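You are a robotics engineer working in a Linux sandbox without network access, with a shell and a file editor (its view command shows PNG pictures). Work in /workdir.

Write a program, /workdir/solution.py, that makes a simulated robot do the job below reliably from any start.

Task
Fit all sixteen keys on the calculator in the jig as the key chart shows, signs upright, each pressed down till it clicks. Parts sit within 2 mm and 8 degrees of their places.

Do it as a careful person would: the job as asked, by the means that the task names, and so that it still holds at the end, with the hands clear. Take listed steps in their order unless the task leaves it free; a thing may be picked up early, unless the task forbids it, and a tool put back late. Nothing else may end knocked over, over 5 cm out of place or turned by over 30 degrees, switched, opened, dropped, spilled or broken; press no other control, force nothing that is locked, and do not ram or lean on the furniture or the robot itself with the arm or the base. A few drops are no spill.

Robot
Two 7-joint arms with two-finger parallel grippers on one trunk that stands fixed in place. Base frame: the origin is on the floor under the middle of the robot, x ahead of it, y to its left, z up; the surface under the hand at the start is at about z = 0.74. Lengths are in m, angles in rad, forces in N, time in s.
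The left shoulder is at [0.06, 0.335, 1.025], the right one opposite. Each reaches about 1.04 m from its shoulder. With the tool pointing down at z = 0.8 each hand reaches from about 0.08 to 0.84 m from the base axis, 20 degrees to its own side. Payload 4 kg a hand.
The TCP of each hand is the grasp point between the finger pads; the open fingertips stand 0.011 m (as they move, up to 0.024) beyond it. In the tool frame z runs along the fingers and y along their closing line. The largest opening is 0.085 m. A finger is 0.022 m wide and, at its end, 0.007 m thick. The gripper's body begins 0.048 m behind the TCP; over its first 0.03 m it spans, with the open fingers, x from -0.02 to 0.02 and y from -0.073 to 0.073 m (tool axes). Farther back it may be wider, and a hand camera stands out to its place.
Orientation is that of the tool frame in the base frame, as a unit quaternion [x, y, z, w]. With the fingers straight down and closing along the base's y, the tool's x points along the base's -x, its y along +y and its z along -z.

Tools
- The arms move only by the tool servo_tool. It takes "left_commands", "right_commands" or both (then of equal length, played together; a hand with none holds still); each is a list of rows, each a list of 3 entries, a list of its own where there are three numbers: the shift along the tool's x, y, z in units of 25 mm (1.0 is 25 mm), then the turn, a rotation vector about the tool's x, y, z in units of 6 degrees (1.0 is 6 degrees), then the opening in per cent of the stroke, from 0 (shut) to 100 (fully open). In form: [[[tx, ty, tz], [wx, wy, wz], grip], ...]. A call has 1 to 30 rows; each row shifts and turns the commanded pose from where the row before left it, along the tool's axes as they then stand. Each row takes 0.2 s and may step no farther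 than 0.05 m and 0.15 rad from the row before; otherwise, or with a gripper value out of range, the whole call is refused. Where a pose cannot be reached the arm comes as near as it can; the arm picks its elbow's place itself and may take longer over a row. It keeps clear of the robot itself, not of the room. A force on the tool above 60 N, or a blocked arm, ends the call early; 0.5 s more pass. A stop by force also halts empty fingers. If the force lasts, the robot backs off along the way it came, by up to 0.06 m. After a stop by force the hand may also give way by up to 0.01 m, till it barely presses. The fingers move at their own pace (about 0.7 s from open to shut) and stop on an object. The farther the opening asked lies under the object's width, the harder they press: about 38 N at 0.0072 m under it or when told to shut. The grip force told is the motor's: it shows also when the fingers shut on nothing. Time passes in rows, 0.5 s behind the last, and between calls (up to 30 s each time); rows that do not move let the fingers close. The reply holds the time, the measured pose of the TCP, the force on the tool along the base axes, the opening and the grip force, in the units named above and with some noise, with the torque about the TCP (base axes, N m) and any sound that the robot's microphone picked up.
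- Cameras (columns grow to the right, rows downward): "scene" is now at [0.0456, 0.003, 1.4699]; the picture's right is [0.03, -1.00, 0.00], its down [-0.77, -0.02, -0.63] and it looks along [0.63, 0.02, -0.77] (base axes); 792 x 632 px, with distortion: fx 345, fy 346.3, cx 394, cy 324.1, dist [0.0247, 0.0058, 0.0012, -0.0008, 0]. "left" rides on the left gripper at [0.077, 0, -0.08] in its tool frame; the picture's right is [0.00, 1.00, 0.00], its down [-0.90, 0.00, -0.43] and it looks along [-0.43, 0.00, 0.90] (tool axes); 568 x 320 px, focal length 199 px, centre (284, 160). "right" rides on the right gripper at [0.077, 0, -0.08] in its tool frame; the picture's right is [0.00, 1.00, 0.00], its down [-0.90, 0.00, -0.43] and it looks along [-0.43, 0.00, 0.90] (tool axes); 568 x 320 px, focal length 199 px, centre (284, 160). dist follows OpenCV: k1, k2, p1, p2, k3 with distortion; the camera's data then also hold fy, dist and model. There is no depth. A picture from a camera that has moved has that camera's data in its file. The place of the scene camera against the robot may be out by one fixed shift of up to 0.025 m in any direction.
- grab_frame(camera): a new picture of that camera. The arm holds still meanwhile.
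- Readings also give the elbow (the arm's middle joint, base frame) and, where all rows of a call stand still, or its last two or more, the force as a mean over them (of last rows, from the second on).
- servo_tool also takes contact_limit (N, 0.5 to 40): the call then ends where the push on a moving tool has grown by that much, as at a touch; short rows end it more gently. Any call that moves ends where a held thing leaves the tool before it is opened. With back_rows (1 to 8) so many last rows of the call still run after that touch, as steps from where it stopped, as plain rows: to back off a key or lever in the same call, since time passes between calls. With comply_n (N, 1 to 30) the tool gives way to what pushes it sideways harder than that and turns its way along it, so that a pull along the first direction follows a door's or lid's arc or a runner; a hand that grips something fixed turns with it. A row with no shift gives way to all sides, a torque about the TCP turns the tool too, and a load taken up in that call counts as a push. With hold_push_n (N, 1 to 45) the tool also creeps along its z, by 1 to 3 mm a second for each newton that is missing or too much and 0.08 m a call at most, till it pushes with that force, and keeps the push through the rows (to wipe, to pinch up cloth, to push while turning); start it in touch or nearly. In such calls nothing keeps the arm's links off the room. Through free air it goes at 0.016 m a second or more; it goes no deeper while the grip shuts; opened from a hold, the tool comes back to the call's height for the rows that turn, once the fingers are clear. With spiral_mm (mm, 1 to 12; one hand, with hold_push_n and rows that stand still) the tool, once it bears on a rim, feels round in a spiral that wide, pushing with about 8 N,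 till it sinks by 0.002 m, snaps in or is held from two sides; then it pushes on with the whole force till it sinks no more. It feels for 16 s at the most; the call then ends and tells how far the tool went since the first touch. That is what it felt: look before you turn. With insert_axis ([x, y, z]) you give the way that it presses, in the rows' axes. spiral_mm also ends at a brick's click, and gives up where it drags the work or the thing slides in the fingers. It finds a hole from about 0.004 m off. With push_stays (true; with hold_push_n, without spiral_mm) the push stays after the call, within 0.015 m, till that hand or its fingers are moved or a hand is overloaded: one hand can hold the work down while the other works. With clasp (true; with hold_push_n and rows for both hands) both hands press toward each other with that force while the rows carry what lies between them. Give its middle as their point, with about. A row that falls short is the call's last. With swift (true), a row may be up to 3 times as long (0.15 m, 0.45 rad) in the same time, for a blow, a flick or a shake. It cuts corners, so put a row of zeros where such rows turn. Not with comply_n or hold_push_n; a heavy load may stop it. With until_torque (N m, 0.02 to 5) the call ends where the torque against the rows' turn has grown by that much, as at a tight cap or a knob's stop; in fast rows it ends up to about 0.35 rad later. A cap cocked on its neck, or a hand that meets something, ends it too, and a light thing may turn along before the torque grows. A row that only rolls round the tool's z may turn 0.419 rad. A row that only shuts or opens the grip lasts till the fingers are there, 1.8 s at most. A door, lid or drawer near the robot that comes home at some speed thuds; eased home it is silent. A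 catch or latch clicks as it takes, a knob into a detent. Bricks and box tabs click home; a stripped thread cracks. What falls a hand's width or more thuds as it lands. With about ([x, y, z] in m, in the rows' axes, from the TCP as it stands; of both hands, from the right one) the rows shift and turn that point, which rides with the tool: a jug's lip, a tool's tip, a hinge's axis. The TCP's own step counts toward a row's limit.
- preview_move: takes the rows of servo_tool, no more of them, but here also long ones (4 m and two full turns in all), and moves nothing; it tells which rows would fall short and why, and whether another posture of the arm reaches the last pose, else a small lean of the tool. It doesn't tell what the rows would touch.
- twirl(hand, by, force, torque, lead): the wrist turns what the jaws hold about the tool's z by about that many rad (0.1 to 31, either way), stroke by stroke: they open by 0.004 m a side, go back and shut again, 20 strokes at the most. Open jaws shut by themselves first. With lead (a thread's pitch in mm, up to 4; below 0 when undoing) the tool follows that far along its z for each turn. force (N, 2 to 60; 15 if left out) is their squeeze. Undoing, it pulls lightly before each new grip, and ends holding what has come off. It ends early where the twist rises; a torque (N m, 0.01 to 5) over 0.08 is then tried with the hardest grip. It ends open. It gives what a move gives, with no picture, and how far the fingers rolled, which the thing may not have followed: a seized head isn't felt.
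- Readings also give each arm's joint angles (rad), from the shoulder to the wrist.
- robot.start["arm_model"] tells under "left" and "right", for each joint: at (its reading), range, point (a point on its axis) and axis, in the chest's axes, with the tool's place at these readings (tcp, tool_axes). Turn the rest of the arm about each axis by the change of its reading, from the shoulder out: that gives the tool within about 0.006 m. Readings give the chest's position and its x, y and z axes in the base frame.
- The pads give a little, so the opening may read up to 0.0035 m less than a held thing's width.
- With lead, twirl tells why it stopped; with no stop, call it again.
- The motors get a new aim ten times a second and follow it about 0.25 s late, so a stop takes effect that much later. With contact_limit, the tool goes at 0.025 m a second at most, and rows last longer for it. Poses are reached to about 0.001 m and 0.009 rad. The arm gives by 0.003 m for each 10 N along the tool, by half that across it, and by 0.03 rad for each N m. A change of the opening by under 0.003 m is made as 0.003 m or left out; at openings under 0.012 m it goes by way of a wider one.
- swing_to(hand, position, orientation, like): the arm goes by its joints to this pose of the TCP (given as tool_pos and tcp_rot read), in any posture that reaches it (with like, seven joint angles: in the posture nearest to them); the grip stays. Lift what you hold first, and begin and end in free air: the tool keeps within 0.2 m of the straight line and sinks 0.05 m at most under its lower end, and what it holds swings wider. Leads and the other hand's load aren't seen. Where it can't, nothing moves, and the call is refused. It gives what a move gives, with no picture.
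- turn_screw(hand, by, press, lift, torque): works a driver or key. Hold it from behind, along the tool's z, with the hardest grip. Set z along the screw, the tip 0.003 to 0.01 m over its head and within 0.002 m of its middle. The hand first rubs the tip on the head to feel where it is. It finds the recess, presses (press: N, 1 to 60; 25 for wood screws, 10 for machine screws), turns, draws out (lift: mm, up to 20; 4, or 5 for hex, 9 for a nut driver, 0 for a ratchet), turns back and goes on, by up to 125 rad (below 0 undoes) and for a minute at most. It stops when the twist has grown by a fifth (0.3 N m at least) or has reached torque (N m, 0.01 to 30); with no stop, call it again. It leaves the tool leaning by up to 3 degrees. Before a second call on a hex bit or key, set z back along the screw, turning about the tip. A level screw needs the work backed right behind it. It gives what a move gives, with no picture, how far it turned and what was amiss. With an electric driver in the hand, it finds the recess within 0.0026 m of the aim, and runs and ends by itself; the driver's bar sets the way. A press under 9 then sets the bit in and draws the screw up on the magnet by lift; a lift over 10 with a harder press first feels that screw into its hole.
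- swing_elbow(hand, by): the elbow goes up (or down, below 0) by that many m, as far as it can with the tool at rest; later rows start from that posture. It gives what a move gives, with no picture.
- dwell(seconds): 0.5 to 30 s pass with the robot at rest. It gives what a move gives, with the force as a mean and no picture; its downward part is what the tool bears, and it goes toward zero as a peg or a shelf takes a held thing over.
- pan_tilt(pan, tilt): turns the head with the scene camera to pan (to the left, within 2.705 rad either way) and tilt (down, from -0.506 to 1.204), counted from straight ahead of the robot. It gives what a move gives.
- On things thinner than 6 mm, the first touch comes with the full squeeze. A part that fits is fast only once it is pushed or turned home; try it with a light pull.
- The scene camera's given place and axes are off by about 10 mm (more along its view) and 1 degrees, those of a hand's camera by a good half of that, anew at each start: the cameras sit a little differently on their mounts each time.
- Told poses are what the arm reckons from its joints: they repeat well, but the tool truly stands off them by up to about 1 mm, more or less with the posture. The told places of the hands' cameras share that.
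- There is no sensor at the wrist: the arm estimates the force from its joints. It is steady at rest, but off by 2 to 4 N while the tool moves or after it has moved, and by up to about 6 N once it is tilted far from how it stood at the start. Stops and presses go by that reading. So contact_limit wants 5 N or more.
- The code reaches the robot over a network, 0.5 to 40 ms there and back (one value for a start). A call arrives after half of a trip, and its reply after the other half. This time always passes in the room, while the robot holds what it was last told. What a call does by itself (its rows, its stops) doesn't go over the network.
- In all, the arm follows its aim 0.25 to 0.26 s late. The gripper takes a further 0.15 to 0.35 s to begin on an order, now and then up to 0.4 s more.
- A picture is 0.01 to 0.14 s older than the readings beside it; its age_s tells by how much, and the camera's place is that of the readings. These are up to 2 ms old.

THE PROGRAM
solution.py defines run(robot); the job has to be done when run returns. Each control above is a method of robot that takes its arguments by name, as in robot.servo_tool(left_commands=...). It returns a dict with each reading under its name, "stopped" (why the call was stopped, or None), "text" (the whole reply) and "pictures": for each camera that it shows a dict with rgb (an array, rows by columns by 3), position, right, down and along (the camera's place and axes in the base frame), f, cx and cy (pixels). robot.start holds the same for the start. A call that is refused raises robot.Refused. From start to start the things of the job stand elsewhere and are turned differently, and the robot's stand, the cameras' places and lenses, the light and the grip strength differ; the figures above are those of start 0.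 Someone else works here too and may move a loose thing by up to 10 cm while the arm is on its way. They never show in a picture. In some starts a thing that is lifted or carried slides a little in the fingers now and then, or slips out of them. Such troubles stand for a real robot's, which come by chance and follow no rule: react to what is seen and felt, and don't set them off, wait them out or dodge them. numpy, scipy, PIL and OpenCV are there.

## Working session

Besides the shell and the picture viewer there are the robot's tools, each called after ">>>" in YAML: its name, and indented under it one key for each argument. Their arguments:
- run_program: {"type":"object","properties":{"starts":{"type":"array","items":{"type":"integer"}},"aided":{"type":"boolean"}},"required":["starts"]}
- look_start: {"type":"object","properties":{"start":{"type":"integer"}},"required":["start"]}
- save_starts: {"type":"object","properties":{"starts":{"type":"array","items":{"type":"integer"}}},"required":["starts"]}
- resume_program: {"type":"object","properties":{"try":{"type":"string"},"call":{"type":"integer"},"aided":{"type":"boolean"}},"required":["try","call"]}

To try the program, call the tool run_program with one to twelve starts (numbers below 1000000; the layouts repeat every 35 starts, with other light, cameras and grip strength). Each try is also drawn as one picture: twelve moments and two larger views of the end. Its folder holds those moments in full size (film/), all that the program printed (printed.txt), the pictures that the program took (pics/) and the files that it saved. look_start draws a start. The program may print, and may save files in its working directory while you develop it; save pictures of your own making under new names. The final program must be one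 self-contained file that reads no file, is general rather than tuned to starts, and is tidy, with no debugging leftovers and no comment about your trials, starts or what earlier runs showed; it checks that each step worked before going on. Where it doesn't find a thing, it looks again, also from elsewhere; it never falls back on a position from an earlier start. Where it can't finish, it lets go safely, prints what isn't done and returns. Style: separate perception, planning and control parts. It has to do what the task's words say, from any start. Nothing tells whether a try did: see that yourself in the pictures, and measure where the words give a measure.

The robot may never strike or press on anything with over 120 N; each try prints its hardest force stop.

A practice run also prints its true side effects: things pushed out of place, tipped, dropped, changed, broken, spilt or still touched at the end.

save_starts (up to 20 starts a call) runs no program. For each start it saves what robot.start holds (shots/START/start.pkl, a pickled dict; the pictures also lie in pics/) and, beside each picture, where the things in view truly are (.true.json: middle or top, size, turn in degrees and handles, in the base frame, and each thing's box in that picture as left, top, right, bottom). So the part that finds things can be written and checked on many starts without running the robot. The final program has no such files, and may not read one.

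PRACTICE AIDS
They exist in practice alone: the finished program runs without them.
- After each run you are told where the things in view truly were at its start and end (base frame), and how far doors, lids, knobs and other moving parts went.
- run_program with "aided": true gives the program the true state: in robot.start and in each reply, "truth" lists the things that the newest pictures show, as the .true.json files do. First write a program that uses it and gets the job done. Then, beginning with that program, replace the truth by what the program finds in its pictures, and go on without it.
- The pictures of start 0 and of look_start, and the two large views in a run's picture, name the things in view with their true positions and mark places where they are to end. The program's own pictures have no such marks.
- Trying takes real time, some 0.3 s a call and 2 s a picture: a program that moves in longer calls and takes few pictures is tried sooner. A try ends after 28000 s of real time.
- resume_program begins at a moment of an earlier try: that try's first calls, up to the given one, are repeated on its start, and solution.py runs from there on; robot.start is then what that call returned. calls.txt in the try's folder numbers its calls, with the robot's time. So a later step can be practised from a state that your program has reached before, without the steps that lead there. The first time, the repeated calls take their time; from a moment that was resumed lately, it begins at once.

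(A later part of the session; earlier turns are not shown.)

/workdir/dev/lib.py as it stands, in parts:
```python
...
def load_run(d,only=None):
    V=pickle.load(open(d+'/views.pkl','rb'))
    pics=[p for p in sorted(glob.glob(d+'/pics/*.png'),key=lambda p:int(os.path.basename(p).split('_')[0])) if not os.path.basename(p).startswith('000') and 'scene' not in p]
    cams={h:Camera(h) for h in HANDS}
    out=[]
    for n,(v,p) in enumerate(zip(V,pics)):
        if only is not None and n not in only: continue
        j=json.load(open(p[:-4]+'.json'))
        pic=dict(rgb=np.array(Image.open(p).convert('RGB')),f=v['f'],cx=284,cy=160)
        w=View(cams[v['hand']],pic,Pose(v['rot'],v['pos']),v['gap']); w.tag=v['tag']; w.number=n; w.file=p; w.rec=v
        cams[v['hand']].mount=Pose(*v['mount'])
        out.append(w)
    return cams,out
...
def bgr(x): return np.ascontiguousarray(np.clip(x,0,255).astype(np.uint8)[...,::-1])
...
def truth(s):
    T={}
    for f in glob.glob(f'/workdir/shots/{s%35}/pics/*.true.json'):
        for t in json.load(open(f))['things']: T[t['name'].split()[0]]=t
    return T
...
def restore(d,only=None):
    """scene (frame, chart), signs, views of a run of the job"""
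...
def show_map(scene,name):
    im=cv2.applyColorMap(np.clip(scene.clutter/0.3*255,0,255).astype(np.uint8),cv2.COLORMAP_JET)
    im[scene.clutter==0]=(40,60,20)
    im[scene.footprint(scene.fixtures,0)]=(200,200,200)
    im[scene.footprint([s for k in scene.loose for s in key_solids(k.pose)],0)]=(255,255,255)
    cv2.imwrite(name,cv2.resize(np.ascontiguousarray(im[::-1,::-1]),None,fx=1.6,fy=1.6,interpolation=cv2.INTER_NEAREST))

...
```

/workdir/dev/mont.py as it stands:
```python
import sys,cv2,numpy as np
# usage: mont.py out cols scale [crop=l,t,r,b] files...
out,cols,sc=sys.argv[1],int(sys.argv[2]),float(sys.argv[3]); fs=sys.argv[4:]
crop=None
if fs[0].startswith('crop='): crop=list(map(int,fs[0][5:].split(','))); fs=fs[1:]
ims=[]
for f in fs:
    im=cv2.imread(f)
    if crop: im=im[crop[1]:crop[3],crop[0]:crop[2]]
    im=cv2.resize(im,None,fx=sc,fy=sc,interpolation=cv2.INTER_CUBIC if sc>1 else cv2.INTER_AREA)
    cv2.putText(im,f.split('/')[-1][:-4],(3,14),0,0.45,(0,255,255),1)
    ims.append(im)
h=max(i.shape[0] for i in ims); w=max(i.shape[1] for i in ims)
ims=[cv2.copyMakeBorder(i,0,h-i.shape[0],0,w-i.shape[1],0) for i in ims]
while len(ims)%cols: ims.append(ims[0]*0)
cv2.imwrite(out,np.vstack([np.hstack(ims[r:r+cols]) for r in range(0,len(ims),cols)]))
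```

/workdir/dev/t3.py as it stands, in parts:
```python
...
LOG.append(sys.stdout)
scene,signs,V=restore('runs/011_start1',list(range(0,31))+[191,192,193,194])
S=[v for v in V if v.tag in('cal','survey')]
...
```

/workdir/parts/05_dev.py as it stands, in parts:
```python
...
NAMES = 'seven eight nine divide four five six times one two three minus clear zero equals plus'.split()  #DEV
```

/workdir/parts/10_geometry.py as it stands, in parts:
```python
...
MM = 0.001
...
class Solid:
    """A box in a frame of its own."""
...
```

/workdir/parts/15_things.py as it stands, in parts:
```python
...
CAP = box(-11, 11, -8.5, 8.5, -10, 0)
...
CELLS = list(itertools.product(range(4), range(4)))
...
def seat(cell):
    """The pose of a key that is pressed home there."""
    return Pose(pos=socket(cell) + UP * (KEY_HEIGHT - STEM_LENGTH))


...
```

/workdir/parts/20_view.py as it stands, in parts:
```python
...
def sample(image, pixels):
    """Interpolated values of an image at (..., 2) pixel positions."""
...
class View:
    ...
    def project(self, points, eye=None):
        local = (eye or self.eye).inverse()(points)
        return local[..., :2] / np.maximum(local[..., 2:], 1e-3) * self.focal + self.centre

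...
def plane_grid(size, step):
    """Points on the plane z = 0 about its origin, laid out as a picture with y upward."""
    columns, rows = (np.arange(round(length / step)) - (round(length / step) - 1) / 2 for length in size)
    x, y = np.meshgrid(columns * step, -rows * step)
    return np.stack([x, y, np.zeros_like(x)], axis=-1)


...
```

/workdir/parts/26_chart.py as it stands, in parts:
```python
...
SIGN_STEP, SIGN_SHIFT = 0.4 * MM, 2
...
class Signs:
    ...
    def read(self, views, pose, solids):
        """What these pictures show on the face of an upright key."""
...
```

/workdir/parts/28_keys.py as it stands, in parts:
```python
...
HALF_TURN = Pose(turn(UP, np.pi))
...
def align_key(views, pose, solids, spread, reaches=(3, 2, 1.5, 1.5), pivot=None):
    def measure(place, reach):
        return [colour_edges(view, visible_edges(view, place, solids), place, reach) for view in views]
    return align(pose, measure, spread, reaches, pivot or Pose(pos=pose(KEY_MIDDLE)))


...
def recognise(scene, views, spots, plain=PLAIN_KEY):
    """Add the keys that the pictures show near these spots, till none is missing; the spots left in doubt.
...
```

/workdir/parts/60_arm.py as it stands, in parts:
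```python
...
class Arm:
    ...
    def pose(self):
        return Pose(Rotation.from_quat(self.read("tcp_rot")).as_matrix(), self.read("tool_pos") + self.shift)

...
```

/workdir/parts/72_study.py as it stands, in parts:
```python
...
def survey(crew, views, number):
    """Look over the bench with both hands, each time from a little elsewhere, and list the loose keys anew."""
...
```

>>> run_program:
  starts: [37,47,42,35,57,54]

```text
start 37: the program ran to its end; ended at 660 s after 611 calls; force stops 0; side effects: none; picture: runs/012_start37/film.png
truly, at the start (base frame, m): seven key middle [0.501, 0.096, 0.75], turned -108.0 degrees; eight key middle [0.614, 0.113, 0.75], turned 18.0 degrees; nine key middle [0.455, 0.064, 0.75], turned -137.0 degrees; divide key middle [0.66, -0.243, 0.751], turned 101.0 degrees; four key middle [0.726, 0.282, 0.75], turned -113.0 degrees; five key middle [0.454, -0.182, 0.75], turned -69.0 degrees; six key middle [0.469, -0.01, 0.75], turned 22.0 degrees; times key middle [0.571, -0.107, 0.75], turned -162.0 degrees; one key middle [0.469, -0.245, 0.75], turned 53.0 degrees; two key middle [0.517, 0.029, 0.75], turned -33.0 degrees; three key middle [0.463, -0.078, 0.75], turned 32.0 degrees; minus key middle [0.639, -0.309, 0.75], turned 44.0 degrees; clear key middle [0.753, -0.303, 0.75], turned -133.0 degrees; zero key middle [0.396, 0.04, 0.75], turned 19.0 degrees; equals key middle [0.473, 0.168, 0.75], turned 124.0 degrees; plus key middle [0.753, 0.001, 0.75], turned -97.0 degrees
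truly, at the end (base frame, m): seven key middle [0.631, 0.041, 0.766], turned -90.0 degrees; eight key middle [0.631, 0.014, 0.766], turned -89.0 degrees; nine key middle [0.631, -0.013, 0.766], turned -89.0 degrees; divide key middle [0.631, -0.04, 0.766], turned 91.0 degrees; four key middle [0.609, 0.041, 0.766], turned -90.0 degrees; five key middle [0.609, 0.014, 0.766], turned -90.0 degrees; six key middle [0.609, -0.013, 0.766], turned -89.0 degrees; times key middle [0.609, -0.04, 0.766], turned 90.0 degrees; one key middle [0.587, 0.041, 0.766], turned -90.0 degrees; two key middle [0.587, 0.014, 0.766], turned -90.0 degrees; three key middle [0.587, -0.013, 0.766], turned -90.0 degrees; minus key middle [0.587, -0.04, 0.766], turned -90.0 degrees; clear key middle [0.565, 0.041, 0.766], turned -90.0 degrees; zero key middle [0.565, 0.014, 0.766], turned -90.0 degrees; equals key middle [0.565, -0.012, 0.766], turned -86.0 degrees; plus key middle [0.565, -0.04, 0.766], turned 90.0 degrees
all sixteen keys are fitted

start 47: the program ran to its end; ended at 841 s after 694 calls; force stops 0; side effects: none; picture: runs/012_start47/film.png
truly, at the start (base frame, m): seven key middle [0.691, 0.146, 0.749], turned -53.0 degrees; eight key middle [0.746, 0.143, 0.75], turned 44.0 degrees; nine key middle [0.595, 0.206, 0.749], turned 99.0 degrees; divide key middle [0.504, 0.031, 0.75], turned -111.0 degrees; four key middle [0.466, 0.155, 0.75], turned 19.0 degrees; five key middle [0.673, -0.217, 0.75], turned 129.0 degrees; six key middle [0.529, 0.134, 0.75], turned 146.0 degrees; times key middle [0.476, -0.093, 0.75], turned 11.0 degrees; one key middle [0.633, -0.046, 0.753], turned -174.0 degrees; two key middle [0.489, 0.204,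 0.75], turned 37.0 degrees; three key middle [0.804, 0.318, 0.75], turned 0.0 degrees; minus key middle [0.548, 0.085, 0.75], turned -151.0 degrees; clear key middle [0.571, -0.212, 0.75], turned -99.0 degrees; zero key middle [0.462, 0.013, 0.75], turned 164.0 degrees; equals key middle [0.634, 0.329, 0.748], turned 177.0 degrees; plus key middle [0.796, -0.058, 0.75], turned -154.0 degrees
truly, at the end (base frame, m): seven key middle [0.681, 0.09, 0.766], turned -90.0 degrees; eight key middle [0.681, 0.063, 0.766], turned -90.0 degrees; nine key middle [0.681, 0.036, 0.766], turned -90.0 degrees; divide key middle [0.681, 0.009, 0.766], turned 90.0 degrees; four key middle [0.659, 0.09, 0.766], turned -90.0 degrees; five key middle [0.659, 0.063, 0.766], turned -90.0 degrees; six key middle [0.66, 0.036, 0.766], turned -92.0 degrees; times key middle [0.659, 0.009, 0.766], turned -90.0 degrees; one key middle [0.637, 0.09, 0.766], turned -90.0 degrees; two key middle [0.637, 0.063, 0.766], turned -91.0 degrees; three key middle [0.637, 0.036, 0.766], turned -90.0 degrees; minus key middle [0.638, 0.009, 0.766], turned 87.0 degrees; clear key middle [0.615, 0.091, 0.766], turned -91.0 degrees; zero key middle [0.615, 0.064, 0.766], turned -90.0 degrees; equals key middle [0.615, 0.036, 0.766], turned 90.0 degrees; plus key middle [0.615, 0.01, 0.766], turned 90.0 degrees
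all sixteen keys are fitted

start 42: the program ran to its end; ended at 2183 s after 1845 calls; force stops 0; side effects: none; picture: runs/012_start42/film.png
truly, at the start (base frame, m): seven key middle [0.744, 0.305, 0.75], turned -66.0 degrees; eight key middle [0.557, 0.193, 0.75], turned -44.0 degrees; nine key middle [0.544, 0.046, 0.75], turned -172.0 degrees; divide key middle [0.524, -0.091, 0.75], turned 137.0 degrees; four key middle [0.795, -0.051, 0.75], turned -13.0 degrees; five key middle [0.789, -0.33, 0.75], turned 87.0 degrees; six key middle [0.538, -0.179, 0.75], turned 32.0 degrees; times key middle [0.795, -0.142, 0.75], turned -113.0 degrees; one key middle [0.693, -0.093, 0.75], turned 98.0 degrees; two key middle [0.765, 0.096, 0.753], turned -177.0 degrees; three key middle [0.652, 0.269, 0.75], turned -12.0 degrees; minus key middle [0.689, 0.087, 0.756], turned -7.0 degrees; clear key middle [0.774, -0.263, 0.75], turned -122.0 degrees; zero key middle [0.54, -0.018, 0.75], turned -123.0 degrees; equals key middle [0.508, 0.191, 0.75], turned 12.0 degrees; plus key middle [0.467, -0.227, 0.75], turned 33.0 degrees
truly, at the end (base frame, m): 
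setback: the right arm was stopped: stopped in row 6 (right hand): the held thing left the tool; the commanded pose is now the measured one
setback: no grip for the key at [ 0.79 -0.33  0.75]
setback: a key does not come upright
setback: a key does not come upright
setback: a key does not come upright
setback: the right arm was stopped: stopped in row 6 (right hand): the held thing left the tool; the commanded pose is now the measured one
setback: no grip for the key at [ 0.79 -0.33  0.75]
setback: a key does not come upright
setback: a key does not come upright
setback: a key does not come upright
not done: the keys in (row, column) [(2, 2), (3, 2)]

start 35: the program crashed; ended at 636 s after 605 calls; force stops 0; side effects: kp zero is still touched; picture: runs/012_start35/film.png
truly, at the start (base frame, m): seven key middle [0.501, 0.161, 0.75], turned -142.0 degrees; eight key middle [0.701, 0.321, 0.75], turned -94.0 degrees; nine key middle [0.774, 0.091, 0.75], turned -24.0 degrees; divide key middle [0.576, -0.246, 0.75], turned -23.0 degrees; four key middle [0.779, 0.313, 0.75], turned 0.0 degrees; five key middle [0.883, -0.169, 0.75], turned -64.0 degrees; six key middle [0.678, -0.224, 0.75], turned -177.0 degrees; times key middle [0.491, -0.041, 0.75], turned -3.0 degrees; one key middle [0.525, 0.073, 0.75], turned -163.0 degrees; two key middle [0.658, 0.314, 0.75], turned 129.0 degrees; three key middle [0.532, 0.115, 0.75], turned -119.0 degrees; minus key middle [0.645, -0.051, 0.75], turned 133.0 degrees; clear key middle [0.495, -0.103, 0.75], turned -96.0 degrees; zero key middle [0.779, 0.15, 0.75], turned 35.0 degrees; equals key middle [0.508, 0.222, 0.75], turned -130.0 degrees; plus key middle [0.464, 0.024, 0.75],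 turned 137.0 degrees
truly, at the end (base frame, m): seven key middle [0.682, 0.091, 0.766], turned -91.0 degrees; eight key middle [0.682, 0.063, 0.766], turned -89.0 degrees; nine key middle [0.681, 0.037, 0.766], turned -91.0 degrees; divide key middle [0.681, 0.01, 0.766], turned 89.0 degrees; four key middle [0.66, 0.091, 0.766], turned -90.0 degrees; five key middle [0.66, 0.064, 0.766], turned -90.0 degrees; six key middle [0.66, 0.037, 0.766], turned -90.0 degrees; times key middle [0.66, 0.01, 0.766], turned 89.0 degrees; two key middle [0.637, 0.064, 0.766], turned -90.0 degrees; three key middle [0.637, 0.036, 0.766], turned -90.0 degrees; minus key middle [0.638, 0.01, 0.766], turned -90.0 degrees; clear key middle [0.615, 0.091, 0.766], turned -90.0 degrees; zero key middle [0.615, 0.064, 0.781], turned -90.0 degrees; equals key middle [0.615, 0.037, 0.766], turned 90.0 degrees; plus key middle [0.615, 0.01, 0.766], turned -89.0 degrees; talking calculator middle [0.672, 0.05, 0.763], turned -90.0 degrees
setback: a key reads otherwise than before
Traceback (most recent call last):
  File "solution.py", line 2198, in run
    Job(crew).work()
    ~~~~~~~~~~~~~~^^
  File "solution.py", line 2169, in work
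    self.fit(self.next_key())
    ~~~~~~~~^^^^^^^^^^^^^^^^^
  File "solution.py", line 2144, in fit
    carry.fit()
    ~~~~~~~~~^^
  File "solution.py", line 2020, in fit
    home = self.insert() @ seat(cell)
           ~~~~~~~~~~~^^
  File "solution.py", line 1989, in insert
    frame = sight_calculator(view, self.scene)
  File "solution.py", line 618, in sight_calculator
    return align(scene.frame, measure, [2 * MM, 2 * MM, 0.05 * MM, 1e-5, 1e-5, 0.005], (3, 2, 1.5),
  File "solution.py", line 465, in align
    measured = [entry for entry in measure(moved(motion), reach) if len(entry[1])]
                                   ~~~~~~~^^^^^^^^^^^^^^^^^^^^^^
  File "solution.py", line 615, in measure
    free = in_sight(view, frame(points), caps)
  File "solution.py", line 369, in in_sight
    seen = view.shows(points)
  File "solution.py", line 348, in shows
    return (sample(self.clear, self.project(points)) > 0.9) & (self.pixel_size(points) > 0)
            ~~~~~~^^^^^^^^^^^^^^^^^^^^^^^^^^^^^^^^^^
  File "solution.py", line 264, in sample
    values = cv2.remap(image, padded.reshape(-1, 512, 2), None, cv2.INTER_LINEAR, borderMode=cv2.BORDER_REPLICATE)
cv2.error: OpenCV(4.12.0) /io/opencv/modules/imgproc/src/imgwarp.cpp:1703: error: (-215:Assertion failed) !_map1.empty() in function 'remap'

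start 57: the program ran to its end; ended at 640 s after 578 calls; force stops 0; side effects: none; picture: runs/012_start57/film.png
truly, at the start (base frame, m): seven key middle [0.647, 0.38, 0.75], turned 176.0 degrees; eight key middle [0.608, 0.418, 0.75], turned -25.0 degrees; nine key middle [0.702, 0.194, 0.75], turned 80.0 degrees; divide key middle [0.536, 0.015, 0.75], turned 143.0 degrees; four key middle [0.555, 0.082, 0.75], turned -118.0 degrees; five key middle [0.641, -0.16, 0.75], turned 96.0 degrees; six key middle [0.515, -0.037, 0.75], turned -134.0 degrees; times key middle [0.735, 0.0, 0.75], turned 27.0 degrees; one key middle [0.852, -0.113, 0.75], turned 168.0 degrees; two key middle [0.662, 0.201, 0.75], turned -69.0 degrees; three key middle [0.52, 0.226, 0.75], turned 131.0 degrees; minus key middle [0.457, -0.039, 0.75], turned 98.0 degrees; clear key middle [0.693, -0.169, 0.75], turned 0.0 degrees; zero key middle [0.698, 0.436, 0.75], turned -84.0 degrees; equals key middle [0.534, 0.392, 0.75], turned -144.0 degrees; plus key middle [0.483, -0.111, 0.75], turned -156.0 degrees
truly, at the end (base frame, m): seven key middle [0.681, 0.14, 0.766], turned -90.0 degrees; eight key middle [0.681, 0.113, 0.766], turned -90.0 degrees; nine key middle [0.681, 0.086, 0.766], turned -90.0 degrees; divide key middle [0.682, 0.059, 0.766], turned -93.0 degrees; four key middle [0.659, 0.14, 0.766], turned -94.0 degrees; five key middle [0.659, 0.114, 0.766], turned -90.0 degrees; six key middle [0.659, 0.086, 0.766], turned -85.0 degrees; times key middle [0.659, 0.059, 0.766], turned -90.0 degrees; one key middle [0.637, 0.14, 0.766], turned -90.0 degrees; two key middle [0.637, 0.113, 0.766], turned -90.0 degrees; three key middle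 [0.637, 0.086, 0.766], turned -90.0 degrees; minus key middle [0.637, 0.06, 0.766], turned -88.0 degrees; clear key middle [0.615, 0.141, 0.766], turned -89.0 degrees; zero key middle [0.615, 0.113, 0.766], turned 94.0 degrees; equals key middle [0.615, 0.086, 0.766], turned 90.0 degrees; plus key middle [0.615, 0.06, 0.766], turned 90.0 degrees
all sixteen keys are fitted

start 54: the program ran to its end; ended at 2343 s after 1877 calls; force stops 0; side effects: none; picture: runs/012_start54/film.png
truly, at the start (base frame, m): seven key middle [0.613, -0.007, 0.75], turned -122.0 degrees; eight key middle [0.736, -0.043, 0.75], turned 57.0 degrees; nine key middle [0.414, -0.047, 0.75], turned 54.0 degrees; divide key middle [0.803, -0.249, 0.75], turned -100.0 degrees; four key middle [0.524, 0.164, 0.75], turned -13.0 degrees; five key middle [0.589, -0.405, 0.75], turned -15.0 degrees; six key middle [0.463, -0.196, 0.75], turned 77.0 degrees; times key middle [0.563, 0.014, 0.75], turned 8.0 degrees; one key middle [0.481, -0.101, 0.75], turned 143.0 degrees; two key middle [0.585, -0.195, 0.75], turned 162.0 degrees; three key middle [0.498, 0.115, 0.75], turned 83.0 degrees; minus key middle [0.721, -0.406, 0.75], turned 155.0 degrees; clear key middle [0.399, -0.144, 0.75], turned 71.0 degrees; zero key middle [0.728, -0.167, 0.75], turned -119.0 degrees; equals key middle [0.687, 0.172, 0.75], turned 79.0 degrees; plus key middle [0.696, -0.341, 0.748], turned -2.0 degrees
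truly, at the end (base frame, m): nine key middle [0.428, 0.01, 0.75], turned -135.0 degrees; divide key middle [0.632, -0.139, 0.766], turned 90.0 degrees; times key middle [0.563, 0.014, 0.75], turned 8.0 degrees; clear key middle [0.566, -0.059, 0.766], turned -89.0 degrees; plus key middle [0.696, -0.341, 0.748], turned -2.0 degrees; black key tray middle [0.622, 0.075, 0.747], turned -90.0 degrees; talking calculator middle [0.623, -0.099, 0.763], turned -90.0 degrees; buzzer middle [0.556, -0.505, 0.754], turned -90.0 degrees; large capacitor middle [0.556, -0.555, 0.763], turned -90.0 degrees; volume control middle [0.6, -0.555, 0.759], turned -90.0 degrees; grey key tray middle [0.622, -0.275, 0.747], turned -90.0 degrees; pink parts tray middle [0.622, -0.53, 0.746], turned -90.0 degrees; small capacitor middle [0.644, -0.505, 0.759], turned 0.0 degrees; relay middle [0.644, -0.555, 0.756], turned 0.0 degrees; terminal block middle [0.688, -0.505, 0.756], turned -90.0 degrees; terminal block middle [0.688, -0.555, 0.756], turned -90.0 degrees
setback: no readable key at [ 0.41 -0.05  0.75]
setback: a key does not come upright
setback: a key does not come upright
setback: a key does not come upright
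setback: a key does not come upright
setback: a key does not come upright
setback: a key does not come upright
setback: a key does not come upright
TIME UP
```

```bash
cd /workdir; sed -n '1~6p' v/monitor.txt | head -12; python3 dev/brief.py runs/012* | cut -c1-130 | awk '!/survey/ || NR<12'
```

```text
== runs/012_start35
  0  106.5 survey 26 views 16 keys  real 143 cpu 6
  10  407.2 SETBACK a key reads otherwise than before
  10  434.3 survey 12 views 6 keys  real 698 cpu 38
  10  460.9 preview right hand would fall short: row 19 (row 19: joint 4 at its end (1 is at the shoulder); short by 0.015 m and 0
  last:  630.0   held 112 [ 0.53 -0.05  0.08] [ 0.31 -0.05  0.05] 0.62 share 0.75 sign [ 0. -0.  0.] 0.99
== runs/012_start37
  0   99.8 survey 26 views 16 keys  real 139 cpu 10
  16  659.9 END [] real 1190 cpu 55
  last:  659.9 END [] real 1190 cpu 55
== runs/012_start42
  8  348.5 stopped right stopped in row 6 (right hand): the held thing left the tool; the commanded pose is now the measured one [
  8  350.7 SETBACK the right arm was stopped: stopped in row 6 (right hand): the held thing left the tool; the commanded pose is n
  12  499.0 SETBACK no grip for the key at [ 0.79 -0.33  0.75]
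  14  833.6 SETBACK a key does not come upright
  14 1064.0 SETBACK a key does not come upright
  14 1283.1 SETBACK a key does not come upright
  14 1467.9 stopped right stopped in row 6 (right hand): the held thing left the tool; the commanded pose is now the measured one 
  14 1470.1 SETBACK the right arm was stopped: stopped in row 6 (right hand): the held thing left the tool; the commanded pose is 
  14 1509.8 SETBACK no grip for the key at [ 0.79 -0.33  0.75]
  14 1729.0 SETBACK a key does not come upright
  14 1953.8 SETBACK a key does not come upright
  14 2179.1 SETBACK a key does not come upright
  14 2182.9 END [(2, 2), (3, 2)] real 3268 cpu 450
  last: 2182.9 END [(2, 2), (3, 2)] real 3268 cpu 450
== runs/012_start47
  16  840.6 END [] real 1411 cpu 93
  last:  840.6 END [] real 1411 cpu 93
== runs/012_start54
  1  157.0 SETBACK no readable key at [ 0.41 -0.05  0.75]
  13  826.9 SETBACK a key does not come upright
  13 1046.9 SETBACK a key does not come upright
  13 1272.8 SETBACK a key does not come upright
  13 1497.8 SETBACK a key does not come upright
  13 1729.0 SETBACK a key does not come upright
  13 1977.9 SETBACK a key does not come upright
  13 2206.8 SETBACK a key does not come upright
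  last: 2337.4   study 412 (428.9 9.9 739.0 y44 t178) ev 110.77 sh 0.7 newest 0.66
== runs/012_start57
  16  639.7 END [] real 1124 cpu 39
  last:  639.7 END [] real 1124 cpu 39sed: can't read v/monitor.txt: No such file or directory
```

```bash
cd /workdir && grep -v 'spot\|trim' runs/012_start54/log.txt | awk '($1>140 && $1<158) || ($1>560 && $1<730)' | grep -v 'pregrasp\|gripped\|park' | cut -c1-150 | tail -62
```

```text
 145.4 heard snap
 145.4   press -0.46 [-0.4  -0.42] [-1.2, -0.3, 8.6] ['snap']
 146.1 FITTED clear 1 real 179 cpu 17
 146.1 KEY (414.9 -47.9 759.7 y54 t0)
 147.7   study 34 (414.8 -48.0 759.7 y54 t0) ev 105.13 sh 0.4 newest -0.89
 151.5   study 35 (396.7 -47.4 754.2 y40 t60) ev -96.06 sh -0.8 newest -0.84
 157.0   study 36 (406.0 -38.6 752.8 y128 t70) ev -149.12 sh -0.84 newest -0.9
 157.0 SETBACK no readable key at [ 0.41 -0.05  0.75]
 575.0 miss [ 2.89  2.92 -0.92] [-0.36  0.14  0.05] [1.077, 1.541, 1.096, 0.569, -0.332, 0.463, -0.962]
 582.1   held 98 [-1.45  0.   -0.48] [-1.31  0.   -0.25] 0.78 share 0.77
 593.1   put (408.2 -69.7 758.8 y120 t0) [-1.3, 1.0, 1.1]
 595.7 KEY (408.2 -69.7 758.8 y120 t0)
 599.2   study 99 (407.2 -70.5 759.7 y118 t0) ev 37.66 sh 0.59 newest 0.59
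 602.3   study 100 (407.0 -70.5 759.7 y119 t0) ev 72.79 sh 0.56 newest 0.53
 602.3   read divide rev False lead 49.99 turn 1.2 like 0.98
 605.7   study 101 (407.1 -70.4 759.7 y119 t0) ev 113.05 sh 0.58 newest 0.65
 605.7   read divide rev False lead 82.09 turn 8.9 like 0.98
 605.7   plan right seats 17.0 4.5 lean -0.0 -0.0 tip [ 0.    0.   -5.25] (631.6 -141.0 775.7 y-90 t0) [0.155, 0.112, 0.6, 1.99, -0.072, 1.058, 2.416]
 614.1 untangled [-0.417, 0.119, -0.033, 1.962, 0.003, 1.065, 2.32]
 619.0   read divide rev False lead 100.9 turn 5.9 like 0.98
 624.0   held 103 [-0.52 -0.01 -0.07] [-0.58 -0.01 -0.07] 0.19 share 0.5 sign [-0. -0.  0.] 0.97
 629.5   hover 104 [ 0.19  0.44 -0.03] 0.01 slide [-0.27 -0.27  0.  ] 0.97 16.8
 632.2   push 3.7 [-0.08 -0.02] [-0.3, -1.0, 2.8]
 633.0   deeper 4.2 [-0.3, -0.6, 3.3]
 638.9 heard snap
 638.9   press -0.28 [-0.38  0.21] [-0.5, -1.8, 9.4] ['snap']
 639.6 FITTED divide 13 real 1036 cpu 66
 639.6 KEY (474.6 15.7 739.7 y52 t178)
 641.2   study 105 (474.6 15.8 739.6 y51 t179) ev 223.34 sh 0.72 newest 0.67
 645.2   study 106 (474.6 15.8 739.3 y52 t179) ev 282.35 sh 0.72 newest 0.74
 649.4   study 107 (474.6 15.8 739.4 y-129 t179) ev 342.0 sh 0.73 newest 0.72
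 653.3   study 108 (474.6 15.8 739.3 y52 t179) ev 393.59 sh 0.72 newest 0.71
 653.3   plan right relay 22.0 4.5 lean 0.0 0.83 tip [ 0.    0.04 -2.08] (448.7 9.7 739.7 y-45 t180) [1.234, 1.031, 1.042, 1.52, -0.944, 1.15, -2.002]
 674.9   held 110 [-0.28 -0.02 -0.01] [-0.34 -0.02 -0.01] 0.18 share 0.5
 680.8   put (449.1 9.7 739.1 y-45 t180) [0.3, -1.1, 1.2]
 683.4 KEY (449.1 9.7 739.1 y-45 t180)
 685.0   study 111 (448.6 8.5 738.1 y-44 t176) ev 56.43 sh 0.71 newest 0.71
 688.1   study 112 (449.0 9.3 739.9 y-44 t180) ev 97.11 sh 0.62 newest 0.64
 693.6   study 113 (449.2 9.4 739.5 y136 t180) ev 143.61 sh 0.61 newest 0.61
 697.0   study 114 (449.3 9.4 739.5 y136 t179) ev 196.2 sh 0.62 newest 0.68
 697.0   plan right relay 22.0 4.5 lean -0.0 0.79 tip [ 0.   -0.04 -2.08] (448.7 9.7 739.7 y135 t180) [1.292, 1.011, 1.066, 1.609, -0.96, 1.124, -1.96
 713.4   held 116 [-0.87 -0.04 -0.07] [-0.64 -0.04 -0.08] 0.66 share 0.49
 716.1   put (449.0 9.8 738.9 y135 t180) [1.9, -0.2, -0.1]
 718.8 KEY (449.0 9.8 738.9 y135 t180)
 720.4   study 117 (449.1 9.7 738.3 y-44 t177) ev 58.74 sh 0.74 newest 0.74
 723.5   study 118 (449.5 10.5 739.8 y136 t179) ev 105.81 sh 0.67 newest 0.62
 729.0   study 119 (449.5 10.5 739.6 y-44 t179) ev 157.96 sh 0.66 newest 0.67
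```

```bash
cd /workdir && grep -v 'spot\|trim' runs/012_start42/log.txt | awk '($1>330 && $1<351) || ($1>485 && $1<500)|| ($1>590 && $1<700)' | grep -v 'pregrasp\|park' | cut -c1-150 | tail -62
```

```text
 331.9 heard snap
 331.9   press -0.05 [-0.63 -0.49] [-5.6, 1.0, 8.0] ['snap']
 332.7 FITTED seven 8 real 519 cpu 30
 332.7 KEY (467.2 -226.9 760.1 y33 t0)
 339.1   study 64 (467.3 -226.8 760.1 y33 t0) ev 154.4 sh 0.58 newest 0.65
 339.1   read plus rev True lead 42.38 turn 11.55 like 0.99
 339.1   plan right seats 22.0 4.5 lean 0.0 -0.0 tip [ 0.    0.   -5.42] (614.9 -40.1 776.1 y-90 t0) [0.047, 0.635, -0.281, 1.918, 0.281, 0.627, 2.04]
 341.6   read plus rev True lead 61.35 turn 14.73 like 0.99
 345.6   gripped 22.0 27.3 [ 0.02 -0.3  -0.45]
 346.9   held 66 [-0.34  0.    0.02] [-0.11 -0.    0.02] 0.64 share 0.45 sign [ 0. -0.  0.] 0.97
 348.5 stopped right stopped in row 6 (right hand): the held thing left the tool; the commanded pose is now the measured one [-0.3, -0.2, 2.7] 0.0
 350.7 SETBACK the right arm was stopped: stopped in row 6 (right hand): the held thing left the tool; the commanded pose is now the measured one
 486.3   hover 94 [ 0.14  0.71 -0.01] -0.16 slide [0.13 0.27 0.  ] 0.96 22.0
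 488.4   push 3.09 [ 0.05 -0.12] [-0.4, 0.9, 3.4]
 489.1   deeper 4.69 [-2.2, 0.5, 5.0]
 495.2 heard snap
 495.2   press -0.37 [ 0.27 -0.86] [-4.1, -3.0, 12.1] ['snap']
 496.0 FITTED clear 12 real 829 cpu 49
 496.0 KEY (788.6 -330.1 760.1 y87 t0)
 499.0   study 95 (788.4 -330.0 760.1 y87 t0) ev 215.27 sh 0.8 newest 0.9
 499.0   read five rev False lead 43.94 turn 33.27 like 0.98
 499.0 SETBACK no grip for the key at [ 0.79 -0.33  0.75]
 590.7   gripped 17.7 27.4 [ 0.19 -0.86 -0.49]
 592.0   held 114 [-0.19  0.   -0.02] [-0.24 -0.   -0.04] 0.16 share 0.61
 600.6   put (478.3 -10.6 759.1 y135 t0) [-1.0, 0.2, 2.8]
 603.2 KEY (478.3 -10.6 759.1 y135 t0)
 604.7   study 115 (478.3 -8.4 760.1 y135 t0) ev 58.67 sh 0.94 newest 0.94
 607.8   study 116 (478.2 -8.2 760.1 y135 t0) ev 116.04 sh 0.91 newest 0.91
 607.8   read four rev False lead 77.97 turn 94.39 like 0.97
 607.8   plan right seats 17.0 4.5 lean -0.0 -0.0 tip [ 0.    0.   -5.25] (658.9 40.9 776.1 y-90 t0) [0.714, 0.784, 0.112, 1.531, -0.108, 0.838, 0.463
 611.5   read four rev False lead 125.34 turn 148.83 like 0.98
 615.1   gripped 17.3 27.8 [ 0.02 -0.27 -0.52]
 616.4   held 118 [ 0.05 -0.02 -0.02] [-0.2  -0.02 -0.01] 0.71 share 0.65 sign [-0. -0.  0.] 0.98
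 621.6   hover 119 [-0.64 -0.01 -0.01] -0.03 slide [-0.13 -0.13  0.  ] 0.97 16.7
 625.1   push 3.97 [0.31 0.11] [-0.5, 0.3, 3.5]
 625.8   deeper 4.07 [-0.5, 0.3, 3.9]
 631.7 heard snap
 631.7   press -0.44 [-0.39 -0.32] [-2.2, 1.1, 8.0] ['snap']
 632.4 FITTED four 14 real 1073 cpu 67
 632.4 KEY (765.0 89.9 745.3 y4 t145)
 640.0   study 120 (765.1 89.7 744.9 y4 t144) ev 174.78 sh 0.56 newest 0.6
 646.7   study 121 (765.1 89.6 744.6 y3 t144) ev 211.29 sh 0.54 newest 0.48
 651.5   study 122 (765.1 89.5 744.8 y4 t144) ev 257.6 sh 0.56 newest 0.58
 659.1   study 123 (765.0 89.5 744.8 y3 t144) ev 300.63 sh 0.55 newest 0.57
 659.1   plan left relay 22.0 4.5 lean -20.0 15.95 tip [-0.   -0.12 -4.6 ] (477.9 -9.7 740.1 y-30 t180) [0.185, 1.201, -0.604, 0.642, 0.606, 1.232, 0.
 670.8   gripped 22.0 28.0 [-0.05  0.46  0.68]
 672.1   held 125 [-0.31 -0.1   0.07] [-0.15 -0.1   0.03] 0.48 share 0.64
 676.9   put (477.8 -9.9 739.9 y-30 t180) [-0.9, -1.2, 1.6]
 679.5 KEY (477.8 -9.9 739.9 y-30 t180)
 681.5   study 126 (476.9 -9.9 738.8 y-31 t178) ev 57.28 sh 0.72 newest 0.72
 684.5   study 127 (476.9 -10.2 739.6 y-29 t178) ev 105.06 sh 0.66 newest 0.63
 687.8   study 128 (477.2 -10.3 739.7 y-30 t179) ev 159.5 sh 0.67 newest 0.7
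 696.2   study 129 (477.2 -10.4 739.7 y151 t179) ev 211.68 sh 0.67 newest 0.66
 696.2   plan left relay 22.0 4.5 lean 0.0 -0.53 tip [-0.   -0.03 -2.08] (477.9 -9.7 740.1 y-105 t180) [0.192, 1.054, -0.977, 1.471, 0.93, 1.124, 1.66
```

```bash
cd /workdir && cat > dev/t5.py <<'EOF'
exec(open('/workdir/dev/lib.py').read())
log=lambda *a:None
scene,signs,V=restore('runs/012_start42',list(range(0,31))+[95])
S=[v for v in V if v.tag in('cal','survey')]
recognise(scene,S,scene.survey(S))
show_map(scene,'v/map.png')
cv2.imwrite('v/a.png',cv2.resize(bgr(V[-1].rgb),None,fx=1.6,fy=1.6))
pickle.dump([(k.pose.rot,k.pose.pos) for k in scene.loose],open('v/keys42.pkl','wb'))
EOF
python3 dev/t5.py; python3 dev/mont.py v/m.png 2 1 v/map.png v/a.png shots/7/pics/000_scene.png
```

```text
(no output)
```

View /workdir/v/m.png

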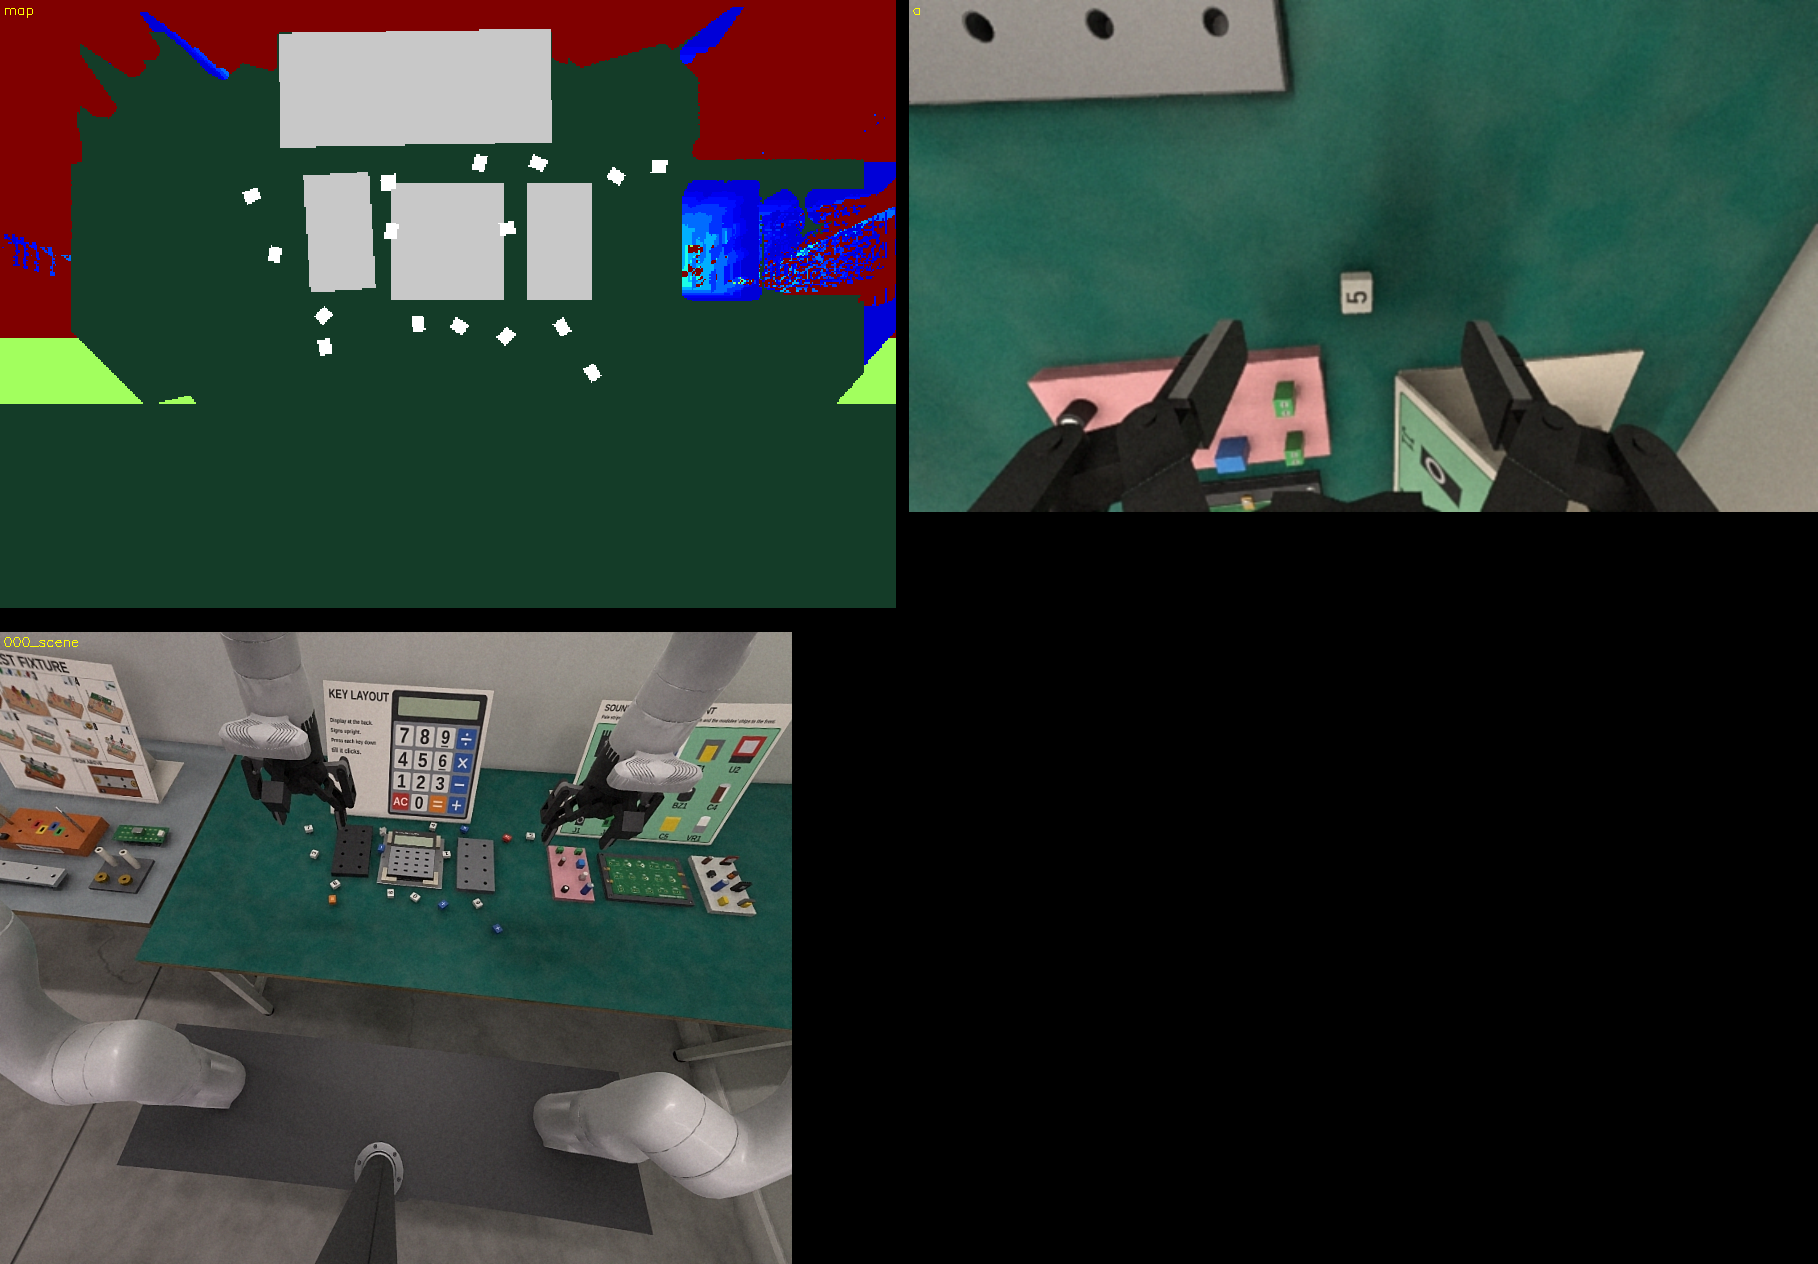

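```bash
cd /workdir && python3 - <<'EOF'
exec(open('/workdir/dev/lib.py').read())
T=truth(7); print(T['two']); print([k for k in T])
for s in range(35):
    T=truth(s); c=T['talking']['middle']
    rel=lambda n:(np.round((np.array(T[n]['middle'])-c)[:2]*1000).tolist(),T[n].get('turn')) if n in T else None
    if s%6==0: print(s,c,rel('black'),rel('grey'),rel('pink'),len([n for n in NAMES if n in T]))
EOF
cat dev/plan_test.py | head -40
```

```text
{'name': 'two key', 'centre': [0.765, 0.096, 0.753], 'size': [0.022, 0.017, 0.02], 'yaw': -177.0, 'tilt': 143, 'foot_top_z': [0.74, 0.766], 'box': [256, 224, 264, 234]}
['seven', 'eight', 'nine', 'divide', 'four', 'five', 'six', 'times', 'one', 'two', 'three', 'minus', 'clear', 'zero', 'equals', 'plus']
exec(open('/workdir/dev/lib.py').read())
for r in (4,12):
    F,V=calibrated(f'runs/009_start{r}'); W=[v for v in V if v.tag in('survey','lookout','cal')]; T=truth(r)
    S=Scene(F); spots=S.survey(W)
    names='seven eight nine divide four five six times one two three minus clear zero equals plus'.split()
    for n,tr in T.items():
        sp=np.array(tr['centre']); vs=best_views(W,sp,4); f=fit_key(S,vs,sp,ALL_TURNS if tr['tilt'] else UPRIGHT_TURNS)
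        S.loose.append(Key(f.pose,CELLS[names.index(n)]))
    for n,k in zip(T,S.loose):
        t=time.time(); p=plan_seating(S,k,'left',lambda p:0) if k.upright else None
        p=p or plan_relay(S,k,'left',lambda p:0)
        if p is None: print(n,'NONE',k.pose.pos,F.inverse()(k.pose.pos),np.degrees(k.pose.yaw),time.time()-t); continue
        def lean(P): return np.degrees(np.arccos(-P.rot[2,2]))*np.sign(-P.rot[2,0])
        a,b=k.pose@p.hold,p.goal@p.hold
        if not p.seats or abs(lean(a))>1: print('%-7s tilt %3.0f %s seats %d w %.0f slack %.1f lean %.0f -> %.0f endtilt %.0f tip %s %.1fs'%(n,np.degrees(k.pose.tilt),p.hand,p.seats,p.width*1000,p.slack*1000,lean(a),lean(b),np.degrees(p.goal.tilt),(p.hold((0,0,0.024))*1000).round(1),time.time()-t))Traceback (most recent call last):
  File "<stdin>", line 4, in <module>
KeyError: 'talking'
```

```bash
cd /workdir && grep -v 'spot\|trim' runs/012_start35/log.txt | awk '($1>392 && $1<408)' | cut -c1-130; cat > dev/t6.py <<'EOF'
exec(open('/workdir/dev/lib.py').read())
log=lambda *a:None
SY=['eight','divide','times','minus','zero','equals','plus']
ends={'011_start1':dict(divide=1,minus=1),'012_start37':dict(divide=1,times=1,plus=1),'012_start47':dict(divide=1,minus=1,equals=1,plus=1),'012_start57':dict(zero=1,equals=1,plus=1)}
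print(SY)
for d in sorted(glob.glob('runs/01[12]*')):
    n=[i for i,v in enumerate(pickle.load(open(d+'/views.pkl','rb'))) if v['tag']=='check']
    scene,signs,V=restore(d,n or [0])
    out=[]
    for nm in SY:
        sign=signs.pictures[NAMES.index(nm)]
        out.append(cv2.matchTemplate(sign,np.rot90(sign,2)[SIGN_SHIFT:-SIGN_SHIFT,SIGN_SHIFT:-SIGN_SHIFT].copy(),cv2.TM_CCOEFF_NORMED).max())
    print(d,np.round(out,3).tolist())
    if n:
        for nm in SY[1:]:
            c=CELLS[NAMES.index(nm)]; offs=[]
            for v in V:
                p=scene.frame@seat(c)
                if ends[d[5:]].get(nm): p=p@HALF_TURN
                others=[Solid(scene.frame@seat(o),CAP) for o in CELLS if o!=c]
                p=align_key([v],p,others,[MM,MM,1e-5,1e-5,1e-5,0.05],(2,1.5))
                g=plane_grid((0.017,0.015),0.0002); im=sample(v.rgb,v.project(p(g))).min(axis=-1)
                w=abs(im-np.median(im)); w=np.maximum(w-0.4*w.max(),0)
                offs.append((g[...,:2]*w[...,None]).sum(axis=(0,1))/w.sum()*1000)
            print('   ',nm,np.round(offs,2).tolist())
EOF
python3 dev/t6.py
```

```text
 398.9   study 72 (778.7 150.4 760.1 y34 t0) ev 318.09 sh 0.82 newest 0.84
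 398.9   read zero rev True lead 182.45 turn 5.7 like 0.98
 398.9   plan left seats 22.0 4.5 lean -8.0 -8.0 tip [ 0.    1.66 -3.89] (615.1 63.6 776.1 y-90 t0) [0.304, 1.246, 0.295, 0.49, -0
 404.1   pregrasp 73 [-0.12  0.01  0.  ] 0.56 share 0.89 60.2
 404.1   read zero rev True lead 206.68 turn 0.58 like 0.98
 407.2 SETBACK a key reads otherwise than before
['eight', 'divide', 'times', 'minus', 'zero', 'equals', 'plus']
runs/011_start1 [0.9150000214576721, 0.9850000143051147, 0.9900000095367432, 0.9890000224113464, 0.9860000014305115, 0.9829999804496765, 0.9900000095367432]
    divide [[-0.33, -0.1], [-1.12, -0.45], [-1.24, 0.09]]
    times [[0.16, -0.01], [0.79, -0.03], [0.45, 0.07]]
    minus [[-0.53, -0.04], [-0.51, -0.08], [-0.76, -0.12]]
    zero [[-0.47, 0.11], [-0.15, 1.39], [-0.21, 0.5]]
    equals [[0.27, -0.37], [0.1, 0.28], [0.0, -0.14]]
    plus [[-0.63, 0.51], [-0.97, 2.13], [0.56, -0.17]]
runs/012_start35 [0.9139999747276306, 0.9879999756813049, 0.9890000224113464, 0.9890000224113464, 0.9700000286102295, 0.9950000047683716, 0.996999979019165]
runs/012_start37 [0.9200000166893005, 0.9829999804496765, 0.9900000095367432, 0.9909999966621399, 0.9940000176429749, 0.9860000014305115, 0.9950000047683716]
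    divide [[-0.34, -0.06], [2.03, 6.72], [-0.38, -0.16]]
    times [[-0.11, 0.01], [0.03, -0.57], [-0.02, 0.07]]
    minus [[0.08, -0.42], [0.08, -0.06], [-1.26, 0.2]]
    zero [[-0.16, -0.04], [-0.29, 0.23], [-0.23, 0.1]]
    equals [[0.14, -0.08], [-0.11, 0.17], [-0.12, 0.11]]
    plus [[0.11, 0.28], [-0.25, 0.08], [-0.36, -0.51]]
runs/012_start42 [0.9259999990463257, 0.9819999933242798, 0.9810000061988831, 0.9800000190734863, 0.9909999966621399, 0.9739999771118164, 0.9850000143051147]
runs/012_start47 [0.9269999861717224, 0.9909999966621399, 0.9850000143051147, 0.9940000176429749, 0.9900000095367432, 0.9919999837875366, 0.9919999837875366]
    divide [[-0.28, -0.48], [0.06, 0.2], [-0.77, -0.42]]
    times [[0.12, 0.17], [0.04, 0.26], [0.74, 0.02]]
    minus [[-0.32, 0.02], [-0.31, -0.03], [-0.98, -0.35]]
    zero [[-0.06, 0.14], [0.0, 0.1], [-0.01, 0.31]]
    equals [[-0.17, -0.27], [-0.08, -0.94], [-0.42, -0.29]]
    plus [[0.05, 0.18], [-0.04, 0.01], [-0.37, -0.25]]
runs/012_start54 [0.9010000228881836, 0.9599999785423279, 0.9769999980926514, 0.9879999756813049, 0.9869999885559082, 0.9850000143051147, 0.9810000061988831]
runs/012_start57 [0.9110000133514404, 0.968999981880188, 0.9890000224113464, 0.9879999756813049, 0.9710000157356262, 0.9829999804496765, 0.9860000014305115]
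    divide [[0.12, -0.1], [-3.5, -6.91], [0.62, 0.15]]
    times [[0.12, -0.04], [0.03, 0.39], [0.58, -0.3]]
    minus [[0.06, -0.44], [0.38, -0.2], [0.34, -0.26]]
    zero [[-0.11, 0.1], [-0.23, 0.39], [-0.29, 0.13]]
    equals [[-0.16, -0.23], [-0.14, 0.23], [-0.14, -0.05]]
    plus [[-0.09, 0.47], [0.03, 0.3], [-0.38, 0.1]]
```

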